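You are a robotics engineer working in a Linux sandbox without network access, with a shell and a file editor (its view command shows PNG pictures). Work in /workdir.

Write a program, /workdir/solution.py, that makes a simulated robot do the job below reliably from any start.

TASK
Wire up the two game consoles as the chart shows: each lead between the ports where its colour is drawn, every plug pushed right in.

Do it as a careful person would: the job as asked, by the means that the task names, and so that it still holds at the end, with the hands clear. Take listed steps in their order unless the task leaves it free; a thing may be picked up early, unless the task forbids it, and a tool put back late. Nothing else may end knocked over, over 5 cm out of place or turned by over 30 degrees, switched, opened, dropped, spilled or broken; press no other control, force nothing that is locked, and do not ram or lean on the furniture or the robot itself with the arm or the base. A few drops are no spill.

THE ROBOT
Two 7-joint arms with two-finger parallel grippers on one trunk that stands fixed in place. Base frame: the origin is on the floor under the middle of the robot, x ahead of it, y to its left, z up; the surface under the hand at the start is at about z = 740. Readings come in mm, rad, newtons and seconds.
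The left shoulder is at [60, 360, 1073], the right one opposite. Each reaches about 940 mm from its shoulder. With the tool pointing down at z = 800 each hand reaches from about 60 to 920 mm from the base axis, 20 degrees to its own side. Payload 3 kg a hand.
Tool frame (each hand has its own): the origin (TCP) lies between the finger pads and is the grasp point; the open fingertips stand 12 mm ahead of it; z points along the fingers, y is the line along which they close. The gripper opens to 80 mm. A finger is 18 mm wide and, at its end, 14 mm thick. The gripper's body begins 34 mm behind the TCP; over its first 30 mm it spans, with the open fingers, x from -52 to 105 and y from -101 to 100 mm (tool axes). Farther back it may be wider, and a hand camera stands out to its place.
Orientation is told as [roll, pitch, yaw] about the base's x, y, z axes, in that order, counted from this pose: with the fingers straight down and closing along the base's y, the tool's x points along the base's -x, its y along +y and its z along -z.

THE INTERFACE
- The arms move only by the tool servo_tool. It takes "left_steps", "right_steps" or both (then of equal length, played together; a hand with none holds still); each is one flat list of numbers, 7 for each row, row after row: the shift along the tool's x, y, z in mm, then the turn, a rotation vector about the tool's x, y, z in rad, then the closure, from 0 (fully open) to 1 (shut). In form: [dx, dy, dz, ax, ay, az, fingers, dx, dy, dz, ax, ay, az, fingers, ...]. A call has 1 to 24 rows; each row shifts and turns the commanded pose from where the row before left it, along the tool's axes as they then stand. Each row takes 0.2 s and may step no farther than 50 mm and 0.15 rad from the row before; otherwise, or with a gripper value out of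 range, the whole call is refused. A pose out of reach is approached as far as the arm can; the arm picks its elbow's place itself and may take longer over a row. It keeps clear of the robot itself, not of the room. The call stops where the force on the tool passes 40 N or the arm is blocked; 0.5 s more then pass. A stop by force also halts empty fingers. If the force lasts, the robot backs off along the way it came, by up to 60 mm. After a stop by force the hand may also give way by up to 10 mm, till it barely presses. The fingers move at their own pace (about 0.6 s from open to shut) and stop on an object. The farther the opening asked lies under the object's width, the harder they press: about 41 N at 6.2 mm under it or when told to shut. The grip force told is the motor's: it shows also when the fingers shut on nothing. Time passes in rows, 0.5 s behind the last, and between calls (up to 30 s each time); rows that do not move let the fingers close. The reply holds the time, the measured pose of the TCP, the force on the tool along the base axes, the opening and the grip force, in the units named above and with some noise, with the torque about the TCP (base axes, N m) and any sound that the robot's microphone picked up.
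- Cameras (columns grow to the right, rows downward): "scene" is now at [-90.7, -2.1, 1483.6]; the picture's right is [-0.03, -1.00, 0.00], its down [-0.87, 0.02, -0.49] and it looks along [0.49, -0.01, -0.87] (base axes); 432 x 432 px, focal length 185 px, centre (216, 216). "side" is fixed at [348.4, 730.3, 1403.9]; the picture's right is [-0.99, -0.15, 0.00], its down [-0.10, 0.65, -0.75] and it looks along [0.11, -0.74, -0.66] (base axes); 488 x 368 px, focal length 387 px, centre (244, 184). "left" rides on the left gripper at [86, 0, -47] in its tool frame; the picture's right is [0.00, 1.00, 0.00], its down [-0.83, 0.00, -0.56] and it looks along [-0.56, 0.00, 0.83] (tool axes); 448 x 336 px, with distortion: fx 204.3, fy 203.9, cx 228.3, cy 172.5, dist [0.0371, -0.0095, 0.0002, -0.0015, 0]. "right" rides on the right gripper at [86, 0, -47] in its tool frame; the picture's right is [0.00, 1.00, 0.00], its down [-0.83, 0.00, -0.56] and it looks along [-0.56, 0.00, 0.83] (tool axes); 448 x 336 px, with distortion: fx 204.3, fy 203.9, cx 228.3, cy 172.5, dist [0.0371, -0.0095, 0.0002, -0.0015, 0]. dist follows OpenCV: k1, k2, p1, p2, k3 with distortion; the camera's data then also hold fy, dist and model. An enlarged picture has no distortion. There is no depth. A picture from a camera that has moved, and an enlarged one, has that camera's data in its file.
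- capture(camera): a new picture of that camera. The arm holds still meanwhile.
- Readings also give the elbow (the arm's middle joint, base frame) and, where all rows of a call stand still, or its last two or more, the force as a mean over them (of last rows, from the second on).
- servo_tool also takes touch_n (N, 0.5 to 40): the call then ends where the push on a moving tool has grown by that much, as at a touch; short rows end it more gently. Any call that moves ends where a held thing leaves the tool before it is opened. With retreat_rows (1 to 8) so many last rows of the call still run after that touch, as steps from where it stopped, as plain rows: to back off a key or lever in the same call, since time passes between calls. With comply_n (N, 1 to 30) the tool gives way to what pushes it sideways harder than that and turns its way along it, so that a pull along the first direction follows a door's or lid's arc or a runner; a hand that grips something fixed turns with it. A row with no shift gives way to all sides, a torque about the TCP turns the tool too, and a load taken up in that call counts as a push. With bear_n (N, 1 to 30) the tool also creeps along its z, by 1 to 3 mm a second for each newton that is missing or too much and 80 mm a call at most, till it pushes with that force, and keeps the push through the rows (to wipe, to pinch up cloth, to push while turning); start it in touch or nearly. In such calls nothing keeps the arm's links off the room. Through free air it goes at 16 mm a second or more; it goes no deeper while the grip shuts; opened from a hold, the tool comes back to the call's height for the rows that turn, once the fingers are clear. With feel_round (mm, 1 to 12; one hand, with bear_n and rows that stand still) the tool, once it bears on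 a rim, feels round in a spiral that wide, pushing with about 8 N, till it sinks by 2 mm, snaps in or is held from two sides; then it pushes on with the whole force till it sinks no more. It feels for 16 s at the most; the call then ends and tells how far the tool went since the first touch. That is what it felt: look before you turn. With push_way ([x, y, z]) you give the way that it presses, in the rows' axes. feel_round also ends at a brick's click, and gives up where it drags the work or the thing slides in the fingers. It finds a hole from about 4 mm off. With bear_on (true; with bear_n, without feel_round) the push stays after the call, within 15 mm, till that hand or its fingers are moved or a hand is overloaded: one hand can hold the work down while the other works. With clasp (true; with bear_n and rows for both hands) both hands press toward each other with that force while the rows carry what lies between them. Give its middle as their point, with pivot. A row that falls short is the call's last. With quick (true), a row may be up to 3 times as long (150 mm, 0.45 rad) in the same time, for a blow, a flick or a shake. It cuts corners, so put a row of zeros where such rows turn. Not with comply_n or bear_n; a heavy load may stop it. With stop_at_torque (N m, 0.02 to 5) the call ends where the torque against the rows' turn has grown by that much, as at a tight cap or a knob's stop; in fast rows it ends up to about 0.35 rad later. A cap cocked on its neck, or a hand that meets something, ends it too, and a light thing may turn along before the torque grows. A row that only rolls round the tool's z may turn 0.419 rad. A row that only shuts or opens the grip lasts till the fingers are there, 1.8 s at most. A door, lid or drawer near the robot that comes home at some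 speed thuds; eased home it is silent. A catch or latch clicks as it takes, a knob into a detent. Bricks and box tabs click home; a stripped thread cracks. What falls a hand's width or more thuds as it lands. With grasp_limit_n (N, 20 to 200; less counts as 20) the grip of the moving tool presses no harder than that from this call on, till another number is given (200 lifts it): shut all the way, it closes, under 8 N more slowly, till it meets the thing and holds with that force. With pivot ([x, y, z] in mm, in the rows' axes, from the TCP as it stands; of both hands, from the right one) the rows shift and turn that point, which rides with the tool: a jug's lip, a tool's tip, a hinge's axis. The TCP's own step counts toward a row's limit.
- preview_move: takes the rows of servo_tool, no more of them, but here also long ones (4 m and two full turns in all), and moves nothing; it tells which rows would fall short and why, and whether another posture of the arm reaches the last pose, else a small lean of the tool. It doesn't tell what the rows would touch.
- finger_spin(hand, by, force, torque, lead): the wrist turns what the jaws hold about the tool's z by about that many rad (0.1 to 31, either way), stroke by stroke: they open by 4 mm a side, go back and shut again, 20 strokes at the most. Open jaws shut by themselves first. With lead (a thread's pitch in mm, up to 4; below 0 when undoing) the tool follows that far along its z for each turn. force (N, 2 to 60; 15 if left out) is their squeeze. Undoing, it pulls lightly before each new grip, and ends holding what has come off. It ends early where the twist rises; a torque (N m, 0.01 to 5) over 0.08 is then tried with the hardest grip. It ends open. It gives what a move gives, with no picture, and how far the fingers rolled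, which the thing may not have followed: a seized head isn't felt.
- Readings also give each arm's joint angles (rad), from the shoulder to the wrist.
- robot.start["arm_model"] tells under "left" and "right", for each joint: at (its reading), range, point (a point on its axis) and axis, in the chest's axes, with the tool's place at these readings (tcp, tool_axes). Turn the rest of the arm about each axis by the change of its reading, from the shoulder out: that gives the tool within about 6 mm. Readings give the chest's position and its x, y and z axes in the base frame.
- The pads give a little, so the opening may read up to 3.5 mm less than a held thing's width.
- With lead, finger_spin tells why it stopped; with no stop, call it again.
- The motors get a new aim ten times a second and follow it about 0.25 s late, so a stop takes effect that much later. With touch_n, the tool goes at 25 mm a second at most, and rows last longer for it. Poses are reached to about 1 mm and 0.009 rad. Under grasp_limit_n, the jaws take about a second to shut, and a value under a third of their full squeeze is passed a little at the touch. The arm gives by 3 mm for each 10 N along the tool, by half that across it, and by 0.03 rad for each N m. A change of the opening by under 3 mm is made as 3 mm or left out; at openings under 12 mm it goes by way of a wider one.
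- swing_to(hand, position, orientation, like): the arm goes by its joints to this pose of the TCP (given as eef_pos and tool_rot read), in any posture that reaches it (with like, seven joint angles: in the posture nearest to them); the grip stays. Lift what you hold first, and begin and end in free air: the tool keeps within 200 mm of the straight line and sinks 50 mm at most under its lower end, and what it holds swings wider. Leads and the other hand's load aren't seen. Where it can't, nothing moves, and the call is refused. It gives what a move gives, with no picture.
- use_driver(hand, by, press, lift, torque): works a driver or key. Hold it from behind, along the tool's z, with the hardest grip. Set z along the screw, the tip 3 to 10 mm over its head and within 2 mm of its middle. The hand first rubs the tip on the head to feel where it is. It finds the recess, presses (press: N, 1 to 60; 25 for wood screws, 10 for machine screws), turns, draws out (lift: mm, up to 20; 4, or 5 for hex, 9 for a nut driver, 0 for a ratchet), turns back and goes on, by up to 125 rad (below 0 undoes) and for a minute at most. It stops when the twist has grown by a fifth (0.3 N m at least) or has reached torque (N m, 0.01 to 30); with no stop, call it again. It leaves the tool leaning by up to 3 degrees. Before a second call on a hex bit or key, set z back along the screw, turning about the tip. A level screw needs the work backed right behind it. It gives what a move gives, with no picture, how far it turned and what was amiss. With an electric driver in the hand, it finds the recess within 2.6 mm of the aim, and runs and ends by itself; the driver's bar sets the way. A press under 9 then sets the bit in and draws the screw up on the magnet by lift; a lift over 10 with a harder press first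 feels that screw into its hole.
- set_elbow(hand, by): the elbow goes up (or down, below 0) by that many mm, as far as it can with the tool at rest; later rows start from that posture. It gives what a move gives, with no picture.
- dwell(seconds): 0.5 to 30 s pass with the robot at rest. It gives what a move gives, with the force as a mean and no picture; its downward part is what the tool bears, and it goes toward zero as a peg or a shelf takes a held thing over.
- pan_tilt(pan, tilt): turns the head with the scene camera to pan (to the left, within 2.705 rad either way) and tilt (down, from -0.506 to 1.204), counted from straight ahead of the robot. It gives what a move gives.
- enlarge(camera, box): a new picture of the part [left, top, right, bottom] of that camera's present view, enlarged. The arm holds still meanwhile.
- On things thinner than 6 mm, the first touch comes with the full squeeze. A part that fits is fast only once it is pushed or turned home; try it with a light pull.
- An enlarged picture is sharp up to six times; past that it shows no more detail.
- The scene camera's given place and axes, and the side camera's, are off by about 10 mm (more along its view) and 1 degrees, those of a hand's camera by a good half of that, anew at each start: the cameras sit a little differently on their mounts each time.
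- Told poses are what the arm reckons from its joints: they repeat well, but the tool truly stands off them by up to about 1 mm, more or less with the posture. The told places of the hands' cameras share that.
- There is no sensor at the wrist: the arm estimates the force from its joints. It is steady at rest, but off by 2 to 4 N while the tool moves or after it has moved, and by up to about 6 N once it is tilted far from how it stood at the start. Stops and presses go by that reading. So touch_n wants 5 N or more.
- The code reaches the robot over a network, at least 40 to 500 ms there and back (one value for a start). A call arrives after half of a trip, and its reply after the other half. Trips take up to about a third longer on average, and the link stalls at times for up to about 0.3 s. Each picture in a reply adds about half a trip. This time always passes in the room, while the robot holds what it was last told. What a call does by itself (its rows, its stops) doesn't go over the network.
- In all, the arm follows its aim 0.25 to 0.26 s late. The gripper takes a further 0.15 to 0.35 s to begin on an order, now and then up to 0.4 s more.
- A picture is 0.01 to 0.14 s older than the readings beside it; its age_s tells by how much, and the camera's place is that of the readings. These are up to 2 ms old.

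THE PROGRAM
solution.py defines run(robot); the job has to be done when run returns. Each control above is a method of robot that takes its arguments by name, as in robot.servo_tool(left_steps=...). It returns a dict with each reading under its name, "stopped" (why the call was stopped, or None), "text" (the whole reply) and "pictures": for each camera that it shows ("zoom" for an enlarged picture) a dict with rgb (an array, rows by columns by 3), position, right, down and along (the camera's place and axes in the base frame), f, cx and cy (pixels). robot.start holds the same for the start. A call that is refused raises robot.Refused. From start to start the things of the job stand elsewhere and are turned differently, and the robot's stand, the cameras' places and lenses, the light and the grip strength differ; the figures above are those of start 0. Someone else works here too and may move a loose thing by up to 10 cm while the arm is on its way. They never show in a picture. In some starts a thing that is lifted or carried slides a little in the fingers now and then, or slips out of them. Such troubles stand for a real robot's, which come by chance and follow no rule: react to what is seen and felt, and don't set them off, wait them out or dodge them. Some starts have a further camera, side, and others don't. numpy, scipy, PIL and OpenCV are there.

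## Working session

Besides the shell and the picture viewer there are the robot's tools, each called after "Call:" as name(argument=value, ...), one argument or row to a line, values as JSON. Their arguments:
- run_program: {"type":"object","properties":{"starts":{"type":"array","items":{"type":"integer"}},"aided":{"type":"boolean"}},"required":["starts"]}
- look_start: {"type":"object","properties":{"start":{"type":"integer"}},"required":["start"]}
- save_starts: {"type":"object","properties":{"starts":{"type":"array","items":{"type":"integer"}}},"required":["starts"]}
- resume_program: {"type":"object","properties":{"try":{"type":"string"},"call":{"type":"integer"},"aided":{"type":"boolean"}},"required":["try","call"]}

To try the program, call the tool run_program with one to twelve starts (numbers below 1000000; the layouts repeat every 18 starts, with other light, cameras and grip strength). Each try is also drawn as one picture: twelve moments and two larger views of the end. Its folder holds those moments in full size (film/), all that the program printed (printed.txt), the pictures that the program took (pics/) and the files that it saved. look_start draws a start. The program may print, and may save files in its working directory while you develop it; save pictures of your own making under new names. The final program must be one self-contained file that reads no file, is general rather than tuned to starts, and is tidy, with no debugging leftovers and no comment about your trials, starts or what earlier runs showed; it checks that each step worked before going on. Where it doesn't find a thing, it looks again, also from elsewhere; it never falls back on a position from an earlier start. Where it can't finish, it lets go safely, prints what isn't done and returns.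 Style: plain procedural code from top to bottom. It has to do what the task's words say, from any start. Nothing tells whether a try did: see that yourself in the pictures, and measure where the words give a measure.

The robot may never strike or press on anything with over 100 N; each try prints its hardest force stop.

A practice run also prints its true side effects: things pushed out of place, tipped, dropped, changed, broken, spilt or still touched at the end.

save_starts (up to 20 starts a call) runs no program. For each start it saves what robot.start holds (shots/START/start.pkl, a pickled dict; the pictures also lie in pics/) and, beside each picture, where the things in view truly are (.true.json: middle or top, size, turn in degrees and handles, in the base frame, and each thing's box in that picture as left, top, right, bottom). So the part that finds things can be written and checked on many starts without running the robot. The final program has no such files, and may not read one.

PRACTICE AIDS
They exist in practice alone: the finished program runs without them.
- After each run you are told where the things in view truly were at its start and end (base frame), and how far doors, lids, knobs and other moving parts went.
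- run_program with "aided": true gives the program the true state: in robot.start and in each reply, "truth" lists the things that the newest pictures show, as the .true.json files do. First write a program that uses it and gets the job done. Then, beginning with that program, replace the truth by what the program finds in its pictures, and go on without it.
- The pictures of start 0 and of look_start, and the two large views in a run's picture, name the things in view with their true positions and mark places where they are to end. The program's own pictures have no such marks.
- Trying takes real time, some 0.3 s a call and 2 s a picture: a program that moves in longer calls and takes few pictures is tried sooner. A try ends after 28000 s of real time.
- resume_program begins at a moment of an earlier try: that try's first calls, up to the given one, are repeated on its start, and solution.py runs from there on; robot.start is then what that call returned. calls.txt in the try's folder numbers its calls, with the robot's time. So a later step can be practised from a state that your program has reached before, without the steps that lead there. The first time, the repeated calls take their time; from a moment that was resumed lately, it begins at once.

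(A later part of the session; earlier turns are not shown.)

Call:
run_program(
  starts=[428,422,425,416,419,424,427,431,418,429,430,421],
  aided=false,
)

```text
start 428: the program ran to its end; ended at 515 s after 375 calls; force stops 0; side effects: none; picture: runs/033_start428/film.png
truly, at the start (base frame, mm): yellow lead middle [478.0, 183.0, 742.0]; yellow plug middle [632.0, 369.0, 746.0], turned -93.0 degrees; yellow plug middle [608.0, -20.0, 746.0], turned -93.0 degrees; green lead middle [460.0, 263.0, 745.0]; green plug middle [549.0, 294.0, 745.0], turned -103.0 degrees; green plug middle [537.0, 199.0, 745.0], turned -101.0 degrees; blue lead middle [501.0, 70.0, 743.0]; blue plug middle [578.0, 127.0, 746.0], turned -82.0 degrees; blue plug middle [590.0, 35.0, 746.0], turned -82.0 degrees; red lead middle [529.0, -223.0, 743.0]; red plug middle [675.0, -51.0, 746.0], turned -89.0 degrees; red plug middle [667.0, -410.0, 746.0], turned -93.0 degrees; white lead middle [529.0, -141.0, 744.0]; white plug middle [630.0, -125.0, 746.0], turned -115.0 degrees; white plug middle [583.0, -226.0, 746.0], turned -115.0 degrees; small monitor middle [825.0, -268.0, 841.0], turned -90.0 degrees
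truly, at the end (base frame, mm): yellow lead middle [560.0, 184.0, 750.0]; yellow plug middle [698.0, 385.0, 774.0], turned -84.0 degrees; yellow plug middle [710.0, -9.0, 774.0], turned -90.0 degrees; green lead middle [614.0, 266.0, 762.0]; green plug middle [706.0, 316.0, 774.0], turned -85.0 degrees; green plug middle [688.0, 212.0, 774.0], turned -91.0 degrees; blue lead middle [616.0, 90.0, 763.0]; blue plug middle [687.0, 142.0, 774.0], turned -91.0 degrees; blue plug middle [710.0, 47.0, 774.0], turned -90.0 degrees; red lead middle [593.0, -249.0, 751.0]; red plug middle [711.0, -70.0, 774.0], turned -90.0 degrees; red plug middle [712.0, -430.0, 773.0], turned -90.0 degrees; white lead middle [627.0, -183.0, 757.0]; white plug middle [710.0, -126.0, 773.0], turned -90.0 degrees; white plug middle [709.0, -238.0, 774.0], turned -90.0 degrees; speaker middle [791.0, -430.0, 826.0], turned -90.0 degrees
All ten plugs are home.

start 422: the program ran to its end; ended at 684 s after 420 calls; force stops 0; side effects: none; picture: runs/033_start422/film.png
truly, at the start (base frame, mm): yellow lead middle [454.0, 130.0, 742.0]; yellow plug middle [606.0, 315.0, 746.0], turned -94.0 degrees; yellow plug middle [580.0, -74.0, 746.0], turned -94.0 degrees; green lead middle [489.0, 175.0, 743.0]; green plug middle [570.0, 230.0, 745.0], turned -87.0 degrees; green plug middle [576.0, 130.0, 745.0], turned -87.0 degrees; blue lead middle [503.0, 57.0, 743.0]; blue plug middle [598.0, 64.0, 746.0], turned -115.0 degrees; blue plug middle [559.0, -20.0, 746.0], turned -115.0 degrees; red lead middle [393.0, -302.0, 727.0]; red plug middle [526.0, -120.0, 746.0], turned -87.0 degrees; red plug middle [537.0, -474.0, 746.0], turned -89.0 degrees; white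 lead middle [517.0, -239.0, 743.0]; white plug middle [601.0, -183.0, 746.0], turned -90.0 degrees; white plug middle [602.0, -294.0, 746.0], turned -90.0 degrees; small monitor middle [764.0, -320.0, 841.0], turned -91.0 degrees
truly, at the end (base frame, mm): yellow lead middle [516.0, 135.0, 750.0]; yellow plug middle [659.0, 330.0, 774.0], turned -90.0 degrees; yellow plug middle [660.0, -59.0, 774.0], turned -90.0 degrees; green lead middle [576.0, 211.0, 762.0]; green plug middle [659.0, 260.0, 774.0], turned -90.0 degrees; green plug middle [659.0, 160.0, 774.0], turned -90.0 degrees; blue lead middle [576.0, 43.0, 762.0]; blue plug middle [659.0, 90.0, 774.0], turned -90.0 degrees; blue plug middle [660.0, -3.0, 774.0], turned -90.0 degrees; red lead middle [523.0, -296.0, 751.0]; red plug middle [663.0, -120.0, 774.0], turned -90.0 degrees; red plug middle [663.0, -492.0, 774.0], turned -91.0 degrees; white lead middle [570.0, -228.0, 762.0]; white plug middle [660.0, -176.0, 774.0], turned -90.0 degrees; white plug middle [648.0, -287.0, 774.0], turned -92.0 degrees; speaker middle [741.0, -492.0, 826.0], turned -90.0 degrees
At the switch OUT: the white plug did not enter the port.
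All ten plugs are home.

start 425: the program ran to its end; ended at 519 s after 377 calls; force stops 0; side effects: none; picture: runs/033_start425/film.png
truly, at the start (base frame, mm): yellow lead middle [384.0, 235.0, 734.0]; yellow plug middle [563.0, 395.0, 746.0], turned -103.0 degrees; yellow plug middle [476.0, 15.0, 746.0], turned -103.0 degrees; green lead middle [490.0, 253.0, 743.0]; green plug middle [554.0, 327.0, 745.0], turned -71.0 degrees; green plug middle [587.0, 233.0, 745.0], turned -71.0 degrees; blue lead middle [490.0, 140.0, 743.0]; blue plug middle [585.0, 152.0, 746.0], turned -112.0 degrees; blue plug middle [550.0, 66.0, 746.0], turned -112.0 degrees; red lead middle [442.0, -183.0, 742.0]; red plug middle [586.0, -6.0, 746.0], turned -91.0 degrees; red plug middle [578.0, -366.0, 746.0], turned -91.0 degrees; white lead middle [512.0, -129.0, 743.0]; white plug middle [601.0, -80.0, 746.0], turned -94.0 degrees; white plug middle [592.0, -191.0, 746.0], turned -94.0 degrees; small monitor middle [775.0, -218.0, 841.0], turned -90.0 degrees
truly, at the end (base frame, mm): yellow lead middle [514.0, 240.0, 750.0]; yellow plug middle [659.0, 430.0, 774.0], turned -90.0 degrees; yellow plug middle [655.0, 41.0, 774.0], turned -90.0 degrees; green lead middle [576.0, 311.0, 762.0]; green plug middle [660.0, 360.0, 774.0], turned -90.0 degrees; green plug middle [659.0, 260.0, 774.0], turned -90.0 degrees; blue lead middle [574.0, 145.0, 762.0]; blue plug middle [659.0, 190.0, 774.0], turned -90.0 degrees; blue plug middle [655.0, 98.0, 774.0], turned -90.0 degrees; red lead middle [517.0, -194.0, 751.0]; red plug middle [656.0, -19.0, 774.0], turned -90.0 degrees; red plug middle [661.0, -380.0, 774.0], turned -90.0 degrees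; white lead middle [573.0, -132.0, 762.0]; white plug middle [655.0, -75.0, 774.0], turned -90.0 degrees; white plug middle [659.0, -188.0, 774.0], turned -90.0 degrees; speaker middle [740.0, -380.0, 826.0], turned -90.0 degrees
All ten plugs are home.

start 416: the program ran to its end; ended at 666 s after 405 calls; force stops 0; side effects: none; picture: runs/033_start416/film.png
truly, at the start (base frame, mm): yellow lead middle [347.0, 132.0, 740.0]; yellow plug middle [438.0, 354.0, 746.0], turned -77.0 degrees; yellow plug middle [527.0, -26.0, 746.0], turned -77.0 degrees; green lead middle [403.0, 224.0, 743.0]; green plug middle [464.0, 301.0, 745.0], turned -69.0 degrees; green plug middle [500.0, 208.0, 745.0], turned -69.0 degrees; blue lead middle [467.0, 118.0, 743.0]; blue plug middle [557.0, 150.0, 746.0], turned -100.0 degrees; blue plug middle [542.0, 58.0, 746.0], turned -100.0 degrees; red lead middle [384.0, -239.0, 742.0]; red plug middle [566.0, -101.0, 746.0], turned -105.0 degrees; red plug middle [473.0, -449.0, 746.0], turned -105.0 degrees; white lead middle [454.0, -265.0, 743.0]; white plug middle [511.0, -181.0, 746.0], turned -67.0 degrees; white plug middle [554.0, -284.0, 746.0], turned -67.0 degrees; cream console middle [710.0, 175.0, 790.0], turned -90.0 degrees
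truly, at the end (base frame, mm): yellow lead middle [467.0, 178.0, 750.0]; yellow plug middle [610.0, 380.0, 774.0], turned -90.0 degrees; yellow plug middle [610.0, -10.0, 774.0], turned -90.0 degrees; green lead middle [526.0, 261.0, 762.0]; green plug middle [609.0, 311.0, 774.0], turned -90.0 degrees; green plug middle [609.0, 210.0, 774.0], turned -90.0 degrees; blue lead middle [526.0, 93.0, 762.0]; blue plug middle [608.0, 140.0, 774.0], turned -90.0 degrees; blue plug middle [610.0, 47.0, 773.0], turned -90.0 degrees; red lead middle [467.0, -241.0, 751.0]; red plug middle [613.0, -70.0, 774.0], turned -90.0 degrees; red plug middle [606.0, -439.0, 774.0], turned -100.0 degrees; white lead middle [527.0, -181.0, 759.0]; white plug middle [610.0, -126.0, 773.0], turned -91.0 degrees; white plug middle [609.0, -238.0, 774.0], turned -90.0 degrees; speaker middle [683.0, -453.0, 826.0], turned -100.0 degrees
All ten plugs are home.

start 419: the program ran to its end; ended at 638 s after 460 calls; force stops 0; side effects: none; picture: runs/033_start419/film.png
truly, at the start (base frame, mm): yellow lead middle [325.0, 210.0, 720.0]; yellow plug middle [473.0, 392.0, 746.0], turned -94.0 degrees; yellow plug middle [443.0, 4.0, 746.0], turned -95.0 degrees; green lead middle [341.0, 292.0, 743.0]; green plug middle [433.0, 323.0, 745.0], turned -102.0 degrees; green plug middle [413.0, 225.0, 745.0], turned -102.0 degrees; blue lead middle [395.0, 98.0, 743.0]; blue plug middle [468.0, 160.0, 746.0], turned -79.0 degrees; blue plug middle [486.0, 69.0, 746.0], turned -79.0 degrees; red lead middle [407.0, -190.0, 742.0]; red plug middle [577.0, -16.0, 746.0], turned -100.0 degrees; red plug middle [513.0, -370.0, 746.0], turned -100.0 degrees; white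 lead middle [475.0, -28.0, 746.0]; white plug middle [569.0, 30.0, 746.0], turned -104.0 degrees; white plug middle [541.0, -77.0, 746.0], turned -104.0 degrees; small monitor middle [725.0, -218.0, 841.0], turned -90.0 degrees
truly, at the end (base frame, mm): yellow lead middle [454.0, 221.0, 750.0]; yellow plug middle [590.0, 425.0, 774.0], turned -78.0 degrees; yellow plug middle [610.0, 39.0, 774.0], turned -90.0 degrees; green lead middle [523.0, 302.0, 762.0]; green plug middle [604.0, 357.0, 774.0], turned -79.0 degrees; green plug middle [608.0, 260.0, 774.0], turned -89.0 degrees; blue lead middle [526.0, 143.0, 762.0]; blue plug middle [609.0, 190.0, 774.0], turned -90.0 degrees; blue plug middle [609.0, 97.0, 773.0], turned -90.0 degrees; red lead middle [473.0, -220.0, 751.0]; red plug middle [612.0, -20.0, 774.0], turned -90.0 degrees; red plug middle [607.0, -390.0, 774.0], turned -83.0 degrees; white lead middle [533.0, -157.0, 767.0]; white plug middle [610.0, -77.0, 773.0], turned -90.0 degrees; white plug middle [609.0, -188.0, 774.0], turned -90.0 degrees; speaker middle [686.0, -382.0, 826.0], turned -84.0 degrees
At the switch OUT: the white plug did not enter the port.
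At the switch OUT: something is in the fingers' way at the white plug.
At the switch OUT: something is in the fingers' way at the white plug.
All ten plugs are home.

start 424: the program ran to its end; ended at 576 s after 386 calls; force stops 0; side effects: none; picture: runs/033_start424/film.png
truly, at the start (base frame, mm): yellow lead middle [318.0, 139.0, 719.0]; yellow plug middle [432.0, 347.0, 746.0], turned -84.0 degrees; yellow plug middle [469.0, -41.0, 746.0], turned -86.0 degrees; green lead middle [430.0, 295.0, 743.0]; green plug middle [530.0, 324.0, 745.0], turned -111.0 degrees; green plug middle [494.0, 231.0, 745.0], turned -111.0 degrees; blue lead middle [421.0, 27.0, 743.0]; blue plug middle [482.0, 101.0, 746.0], turned -69.0 degrees; blue plug middle [516.0, 15.0, 746.0], turned -69.0 degrees; red lead middle [404.0, -244.0, 742.0]; red plug middle [541.0, -46.0, 746.0], turned -90.0 degrees; red plug middle [542.0, -405.0, 746.0], turned -90.0 degrees; white lead middle [453.0, -158.0, 743.0]; white plug middle [539.0, -104.0, 746.0], turned -91.0 degrees; white plug middle [537.0, -215.0, 746.0], turned -91.0 degrees; small monitor middle [725.0, -268.0, 841.0], turned -90.0 degrees
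truly, at the end (base frame, mm): yellow lead middle [446.0, 176.0, 750.0]; yellow plug middle [590.0, 381.0, 774.0], turned -81.0 degrees; yellow plug middle [593.0, -8.0, 774.0], turned -92.0 degrees; green lead middle [511.0, 253.0, 762.0]; green plug middle [599.0, 312.0, 774.0], turned -83.0 degrees; green plug middle [589.0, 217.0, 774.0], turned -93.0 degrees; blue lead middle [507.0, 99.0, 762.0]; blue plug middle [584.0, 147.0, 774.0], turned -94.0 degrees; blue plug middle [595.0, 49.0, 774.0], turned -93.0 degrees; red lead middle [450.0, -254.0, 751.0]; red plug middle [594.0, -68.0, 774.0], turned -92.0 degrees; red plug middle [590.0, -436.0, 774.0], turned -99.0 degrees; white lead middle [516.0, -184.0, 762.0]; white plug middle [590.0, -125.0, 774.0], turned -92.0 degrees; white plug middle [609.0, -238.0, 774.0], turned -90.0 degrees; speaker middle [668.0, -448.0, 826.0], turned -99.0 degrees
All ten plugs are home.

start 427: the program ran to its end; ended at 514 s after 388 calls; force stops 0; side effects: none; picture: runs/033_start427/film.png
truly, at the start (base frame, mm): yellow lead middle [280.0, 178.0, 742.0]; yellow plug middle [399.0, 386.0, 746.0], turned -84.0 degrees; yellow plug middle [439.0, -2.0, 746.0], turned -84.0 degrees; green lead middle [312.0, 232.0, 743.0]; green plug middle [392.0, 288.0, 745.0], turned -85.0 degrees; green plug middle [400.0, 189.0, 745.0], turned -85.0 degrees; blue lead middle [354.0, 100.0, 743.0]; blue plug middle [437.0, 149.0, 746.0], turned -89.0 degrees; blue plug middle [439.0, 56.0, 746.0], turned -89.0 degrees; red lead middle [297.0, -268.0, 742.0]; red plug middle [409.0, -70.0, 746.0], turned -82.0 degrees; red plug middle [462.0, -426.0, 746.0], turned -82.0 degrees; white lead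 middle [358.0, -194.0, 743.0]; white plug middle [443.0, -139.0, 746.0], turned -90.0 degrees; white plug middle [442.0, -250.0, 746.0], turned -90.0 degrees; grey console middle [596.0, 348.0, 790.0], turned -86.0 degrees
truly, at the end (base frame, mm): yellow lead middle [348.0, 179.0, 750.0]; yellow plug middle [493.0, 376.0, 774.0], turned -86.0 degrees; yellow plug middle [492.0, -6.0, 774.0], turned -89.0 degrees; green lead middle [420.0, 254.0, 762.0]; green plug middle [498.0, 306.0, 774.0], turned -87.0 degrees; green plug middle [509.0, 210.0, 774.0], turned -90.0 degrees; blue lead middle [418.0, 99.0, 763.0]; blue plug middle [509.0, 141.0, 774.0], turned -90.0 degrees; blue plug middle [492.0, 50.0, 774.0], turned -89.0 degrees; red lead middle [362.0, -255.0, 751.0]; red plug middle [498.0, -67.0, 774.0], turned -89.0 degrees; red plug middle [511.0, -430.0, 774.0], turned -90.0 degrees; white lead middle [419.0, -183.0, 762.0]; white plug middle [496.0, -123.0, 773.0], turned -90.0 degrees; white plug middle [509.0, -237.0, 774.0], turned -91.0 degrees; speaker middle [590.0, -430.0, 826.0], turned -90.0 degrees
All ten plugs are home.

start 431: the program ran to its end; ended at 722 s after 414 calls; force stops 0; side effects: none; picture: runs/033_start431/film.png
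truly, at the start (base frame, mm): yellow lead middle [303.0, 212.0, 741.0]; yellow plug middle [461.0, 392.0, 746.0], turned -96.0 degrees; yellow plug middle [423.0, 4.0, 747.0], turned -97.0 degrees; green lead middle [412.0, 248.0, 743.0]; green plug middle [464.0, 330.0, 745.0], turned -63.0 degrees; green plug middle [510.0, 241.0, 745.0], turned -63.0 degrees; blue lead middle [407.0, 153.0, 743.0]; blue plug middle [498.0, 184.0, 746.0], turned -100.0 degrees; blue plug middle [481.0, 92.0, 746.0], turned -100.0 degrees; red lead middle [336.0, -217.0, 742.0]; red plug middle [481.0, -41.0, 746.0], turned -92.0 degrees; red plug middle [470.0, -401.0, 746.0], turned -92.0 degrees; white lead middle [419.0, -24.0, 744.0]; white plug middle [512.0, 24.0, 746.0], turned -94.0 degrees; white plug middle [495.0, -86.0, 746.0], turned -92.0 degrees; small monitor middle [675.0, -218.0, 841.0], turned -90.0 degrees
truly, at the end (base frame, mm): yellow lead middle [423.0, 221.0, 750.0]; yellow plug middle [560.0, 430.0, 774.0], turned -90.0 degrees; yellow plug middle [559.0, 40.0, 774.0], turned -90.0 degrees; green lead middle [475.0, 311.0, 762.0]; green plug middle [559.0, 360.0, 774.0], turned -90.0 degrees; green plug middle [558.0, 260.0, 774.0], turned -90.0 degrees; blue lead middle [477.0, 143.0, 762.0]; blue plug middle [559.0, 190.0, 774.0], turned -90.0 degrees; blue plug middle [560.0, 97.0, 773.0], turned -90.0 degrees; red lead middle [411.0, -227.0, 751.0]; red plug middle [562.0, -20.0, 774.0], turned -90.0 degrees; red plug middle [547.0, -383.0, 774.0], turned -90.0 degrees; white lead middle [482.0, -110.0, 765.0]; white plug middle [560.0, -77.0, 773.0], turned -91.0 degrees; white plug middle [558.0, -187.0, 774.0], turned -91.0 degrees; speaker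 middle [626.0, -383.0, 826.0], turned -90.0 degrees
At the monitor VIDEO: the white plug has to be laid down and taken anew.
All ten plugs are home.

start 418: the program ran to its end; ended at 585 s after 380 calls; force stops 0; side effects: none; picture: runs/033_start418/film.png
truly, at the start (base frame, mm): yellow lead middle [482.0, 241.0, 742.0]; yellow plug middle [637.0, 424.0, 746.0], turned -95.0 degrees; yellow plug middle [605.0, 35.0, 746.0], turned -95.0 degrees; green lead middle [499.0, 324.0, 743.0]; green plug middle [597.0, 330.0, 745.0], turned -117.0 degrees; green plug middle [552.0, 241.0, 745.0], turned -117.0 degrees; blue lead middle [562.0, 129.0, 743.0]; blue plug middle [644.0, 180.0, 746.0], turned -88.0 degrees; blue plug middle [648.0, 87.0, 746.0], turned -88.0 degrees; red lead middle [455.0, -189.0, 741.0]; red plug middle [625.0, -37.0, 746.0], turned -100.0 degrees; red plug middle [561.0, -390.0, 746.0], turned -100.0 degrees; white lead middle [562.0, -137.0, 743.0]; white plug middle [656.0, -101.0, 746.0], turned -103.0 degrees; white plug middle [632.0, -209.0, 746.0], turned -103.0 degrees; small monitor middle [822.0, -220.0, 841.0], turned -90.0 degrees
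truly, at the end (base frame, mm): yellow lead middle [563.0, 240.0, 750.0]; yellow plug middle [708.0, 430.0, 774.0], turned -90.0 degrees; yellow plug middle [708.0, 44.0, 774.0], turned -92.0 degrees; green lead middle [625.0, 310.0, 762.0]; green plug middle [708.0, 360.0, 774.0], turned -90.0 degrees; green plug middle [709.0, 260.0, 774.0], turned -90.0 degrees; blue lead middle [626.0, 146.0, 762.0]; blue plug middle [710.0, 190.0, 774.0], turned -91.0 degrees; blue plug middle [709.0, 100.0, 773.0], turned -91.0 degrees; red lead middle [569.0, -193.0, 751.0]; red plug middle [709.0, -16.0, 774.0], turned -91.0 degrees; red plug middle [712.0, -380.0, 774.0], turned -89.0 degrees; white lead middle [622.0, -131.0, 761.0]; white plug middle [704.0, -73.0, 773.0], turned -90.0 degrees; white plug middle [706.0, -189.0, 774.0], turned -90.0 degrees; speaker middle [791.0, -380.0, 826.0], turned -90.0 degrees
All ten plugs are home.

start 429: the program ran to its end; ended at 652 s after 420 calls; force stops 0; side effects: none; picture: runs/033_start429/film.png
truly, at the start (base frame, mm): yellow lead middle [415.0, 167.0, 743.0]; yellow plug middle [534.0, 376.0, 746.0], turned -86.0 degrees; yellow plug middle [577.0, -12.0, 746.0], turned -84.0 degrees; green lead middle [408.0, 308.0, 744.0]; green plug middle [504.0, 319.0, 745.0], turned -113.0 degrees; green plug middle [468.0, 231.0, 745.0], turned -111.0 degrees; blue lead middle [469.0, 74.0, 743.0]; blue plug middle [521.0, 155.0, 746.0], turned -62.0 degrees; blue plug middle [564.0, 73.0, 746.0], turned -62.0 degrees; red lead middle [297.0, -147.0, 709.0]; red plug middle [426.0, 29.0, 746.0], turned -92.0 degrees; red plug middle [423.0, -326.0, 746.0], turned -91.0 degrees; white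 lead middle [458.0, -200.0, 743.0]; white plug middle [548.0, -154.0, 746.0], turned -96.0 degrees; white plug middle [536.0, -264.0, 746.0], turned -96.0 degrees; small monitor middle [725.0, -268.0, 841.0], turned -90.0 degrees
truly, at the end (base frame, mm): yellow lead middle [489.0, 156.0, 752.0]; yellow plug middle [610.0, 380.0, 774.0], turned -90.0 degrees; yellow plug middle [609.0, -11.0, 774.0], turned -88.0 degrees; green lead middle [527.0, 261.0, 760.0]; green plug middle [609.0, 310.0, 773.0], turned -91.0 degrees; green plug middle [610.0, 209.0, 774.0], turned -90.0 degrees; blue lead middle [528.0, 93.0, 762.0]; blue plug middle [610.0, 139.0, 774.0], turned -90.0 degrees; blue plug middle [610.0, 47.0, 774.0], turned -90.0 degrees; red lead middle [471.0, -240.0, 751.0]; red plug middle [613.0, -70.0, 774.0], turned -90.0 degrees; red plug middle [610.0, -435.0, 774.0], turned -93.0 degrees; white lead middle [525.0, -182.0, 762.0]; white plug middle [609.0, -127.0, 773.0], turned -90.0 degrees; white plug middle [608.0, -238.0, 774.0], turned -90.0 degrees; speaker middle [690.0, -437.0, 826.0], turned -91.0 degrees
At the switch AUDIO: the red plug has to be laid down and taken anew.
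All ten plugs are home.

start 430: the program ran to its end; ended at 580 s after 381 calls; force stops 0; side effects: none; picture: runs/033_start430/film.png
truly, at the start (base frame, mm): yellow lead middle [503.0, 189.0, 742.0]; yellow plug middle [634.0, 394.0, 746.0], turned -86.0 degrees; yellow plug middle [651.0, 4.0, 746.0], turned -85.0 degrees; green lead middle [511.0, 223.0, 743.0]; green plug middle [551.0, 313.0, 745.0], turned -54.0 degrees; green plug middle [608.0, 231.0, 745.0], turned -53.0 degrees; blue lead middle [491.0, 63.0, 746.0]; blue plug middle [575.0, 109.0, 746.0], turned -89.0 degrees; blue plug middle [574.0, 17.0, 746.0], turned -91.0 degrees; red lead middle [479.0, -209.0, 742.0]; red plug middle [649.0, -56.0, 746.0], turned -100.0 degrees; red plug middle [586.0, -410.0, 746.0], turned -100.0 degrees; white lead middle [536.0, -209.0, 743.0]; white plug middle [600.0, -130.0, 746.0], turned -72.0 degrees; white plug middle [634.0, -236.0, 746.0], turned -72.0 degrees; small monitor middle [825.0, -268.0, 841.0], turned -90.0 degrees
truly, at the end (base frame, mm): yellow lead middle [567.0, 190.0, 750.0]; yellow plug middle [709.0, 387.0, 774.0], turned -92.0 degrees; yellow plug middle [710.0, -9.0, 774.0], turned -91.0 degrees; green lead middle [624.0, 263.0, 762.0]; green plug middle [705.0, 317.0, 774.0], turned -91.0 degrees; green plug middle [710.0, 210.0, 774.0], turned -90.0 degrees; blue lead middle [627.0, 93.0, 762.0]; blue plug middle [710.0, 140.0, 774.0], turned -90.0 degrees; blue plug middle [709.0, 47.0, 773.0], turned -90.0 degrees; red lead middle [568.0, -237.0, 751.0]; red plug middle [712.0, -70.0, 774.0], turned -90.0 degrees; red plug middle [709.0, -428.0, 774.0], turned -94.0 degrees; white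 lead middle [625.0, -182.0, 763.0]; white plug middle [709.0, -127.0, 773.0], turned -90.0 degrees; white plug middle [708.0, -238.0, 774.0], turned -90.0 degrees; speaker middle [788.0, -432.0, 826.0], turned -93.0 degrees
All ten plugs are home.

start 421: the program ran to its end; ended at 545 s after 387 calls; force stops 0; side effects: none; picture: runs/033_start421/film.png
truly, at the start (base frame, mm): yellow lead middle [377.0, 247.0, 742.0]; yellow plug middle [569.0, 391.0, 746.0], turned -107.0 degrees; yellow plug middle [452.0, 19.0, 746.0], turned -107.0 degrees; green lead middle [407.0, 293.0, 743.0]; green plug middle [496.0, 334.0, 745.0], turned -96.0 degrees; green plug middle [486.0, 234.0, 745.0], turned -96.0 degrees; blue lead middle [455.0, 103.0, 743.0]; blue plug middle [520.0, 174.0, 746.0], turned -71.0 degrees; blue plug middle [549.0, 86.0, 746.0], turned -71.0 degrees; red lead middle [393.0, -179.0, 742.0]; red plug middle [564.0, -27.0, 746.0], turned -101.0 degrees; red plug middle [498.0, -381.0, 746.0], turned -101.0 degrees; white lead middle [443.0, -109.0, 743.0]; white plug middle [538.0, -76.0, 746.0], turned -104.0 degrees; white plug middle [512.0, -183.0, 746.0], turned -104.0 degrees; small monitor middle [725.0, -218.0, 841.0], turned -90.0 degrees
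truly, at the end (base frame, mm): yellow lead middle [467.0, 240.0, 750.0]; yellow plug middle [610.0, 430.0, 774.0], turned -90.0 degrees; yellow plug middle [610.0, 40.0, 774.0], turned -90.0 degrees; green lead middle [528.0, 310.0, 757.0]; green plug middle [610.0, 360.0, 773.0], turned -90.0 degrees; green plug middle [610.0, 260.0, 774.0], turned -90.0 degrees; blue lead middle [527.0, 143.0, 762.0]; blue plug middle [610.0, 190.0, 774.0], turned -90.0 degrees; blue plug middle [610.0, 97.0, 774.0], turned -90.0 degrees; red lead middle [462.0, -189.0, 751.0]; red plug middle [612.0, -20.0, 774.0], turned -90.0 degrees; red plug middle [599.0, -378.0, 774.0], turned -94.0 degrees; white lead middle [525.0, -132.0, 762.0]; white plug middle [610.0, -77.0, 773.0], turned -90.0 degrees; white plug middle [609.0, -188.0, 774.0], turned -90.0 degrees; speaker middle [678.0, -383.0, 826.0], turned -94.0 degrees
All ten plugs are home.
```

```bash
cd /workdir && cmp solution.py runs/033_start421/solution.py && echo "solution.py is the tested file"; python -c "
from PIL import Image
import glob
W=Image.new('RGB',(336*5,250*3))
for r,s in enumerate((419,427,431)):
    z=sorted(glob.glob('runs/033_start%d/pics/*_zoom.png'%s))[-5:][::-1]
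    for k,f in enumerate(z): W.paste(Image.open(f).convert('RGB').rotate(180).resize((336,250),Image.LANCZOS),(336*k,250*r))
W.save('tmp/m.png')"
```

```text
solution.py is the tested file
```

View /workdir/tmp/m.png

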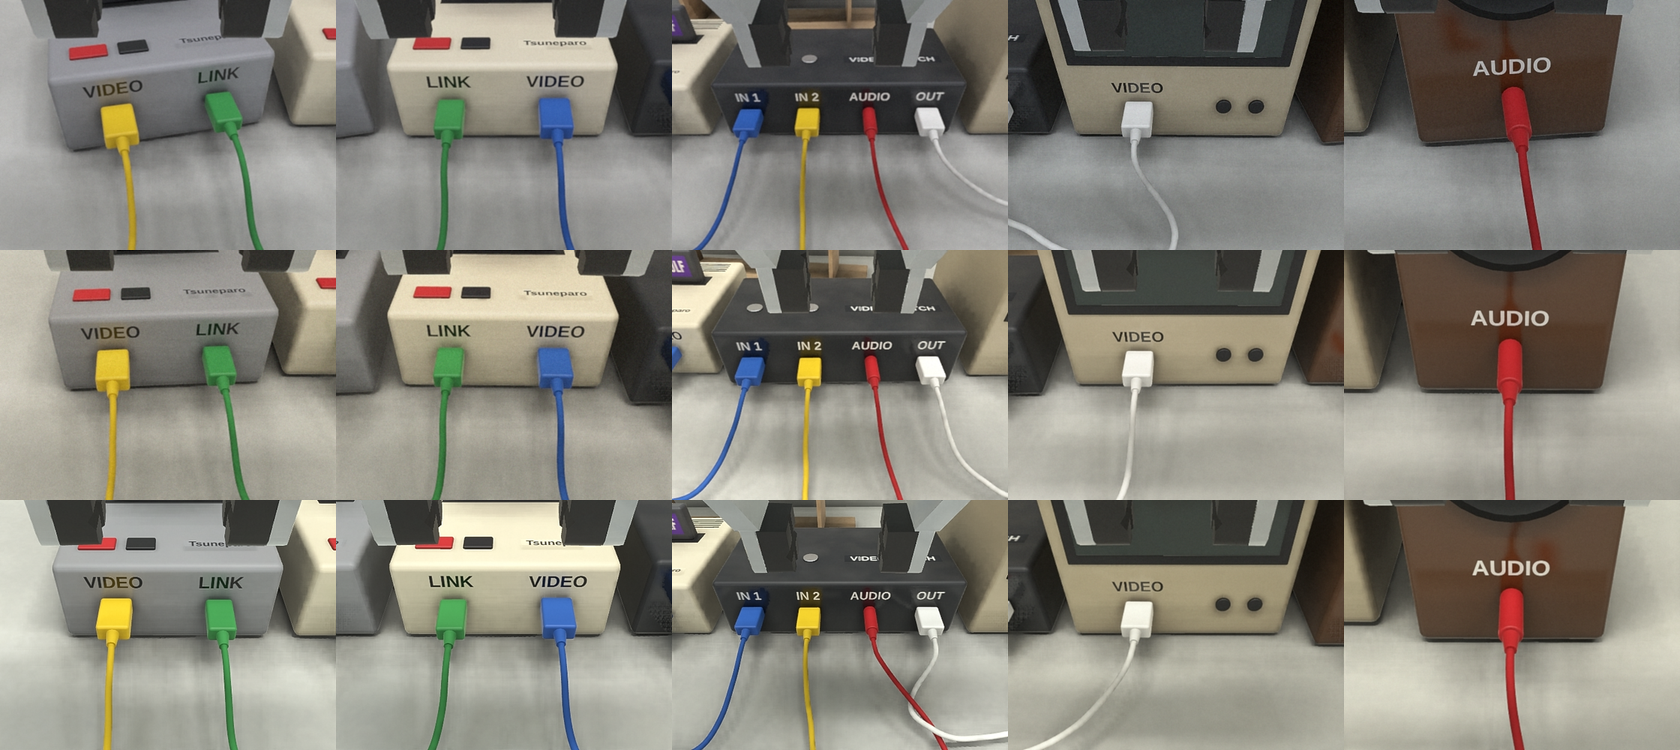

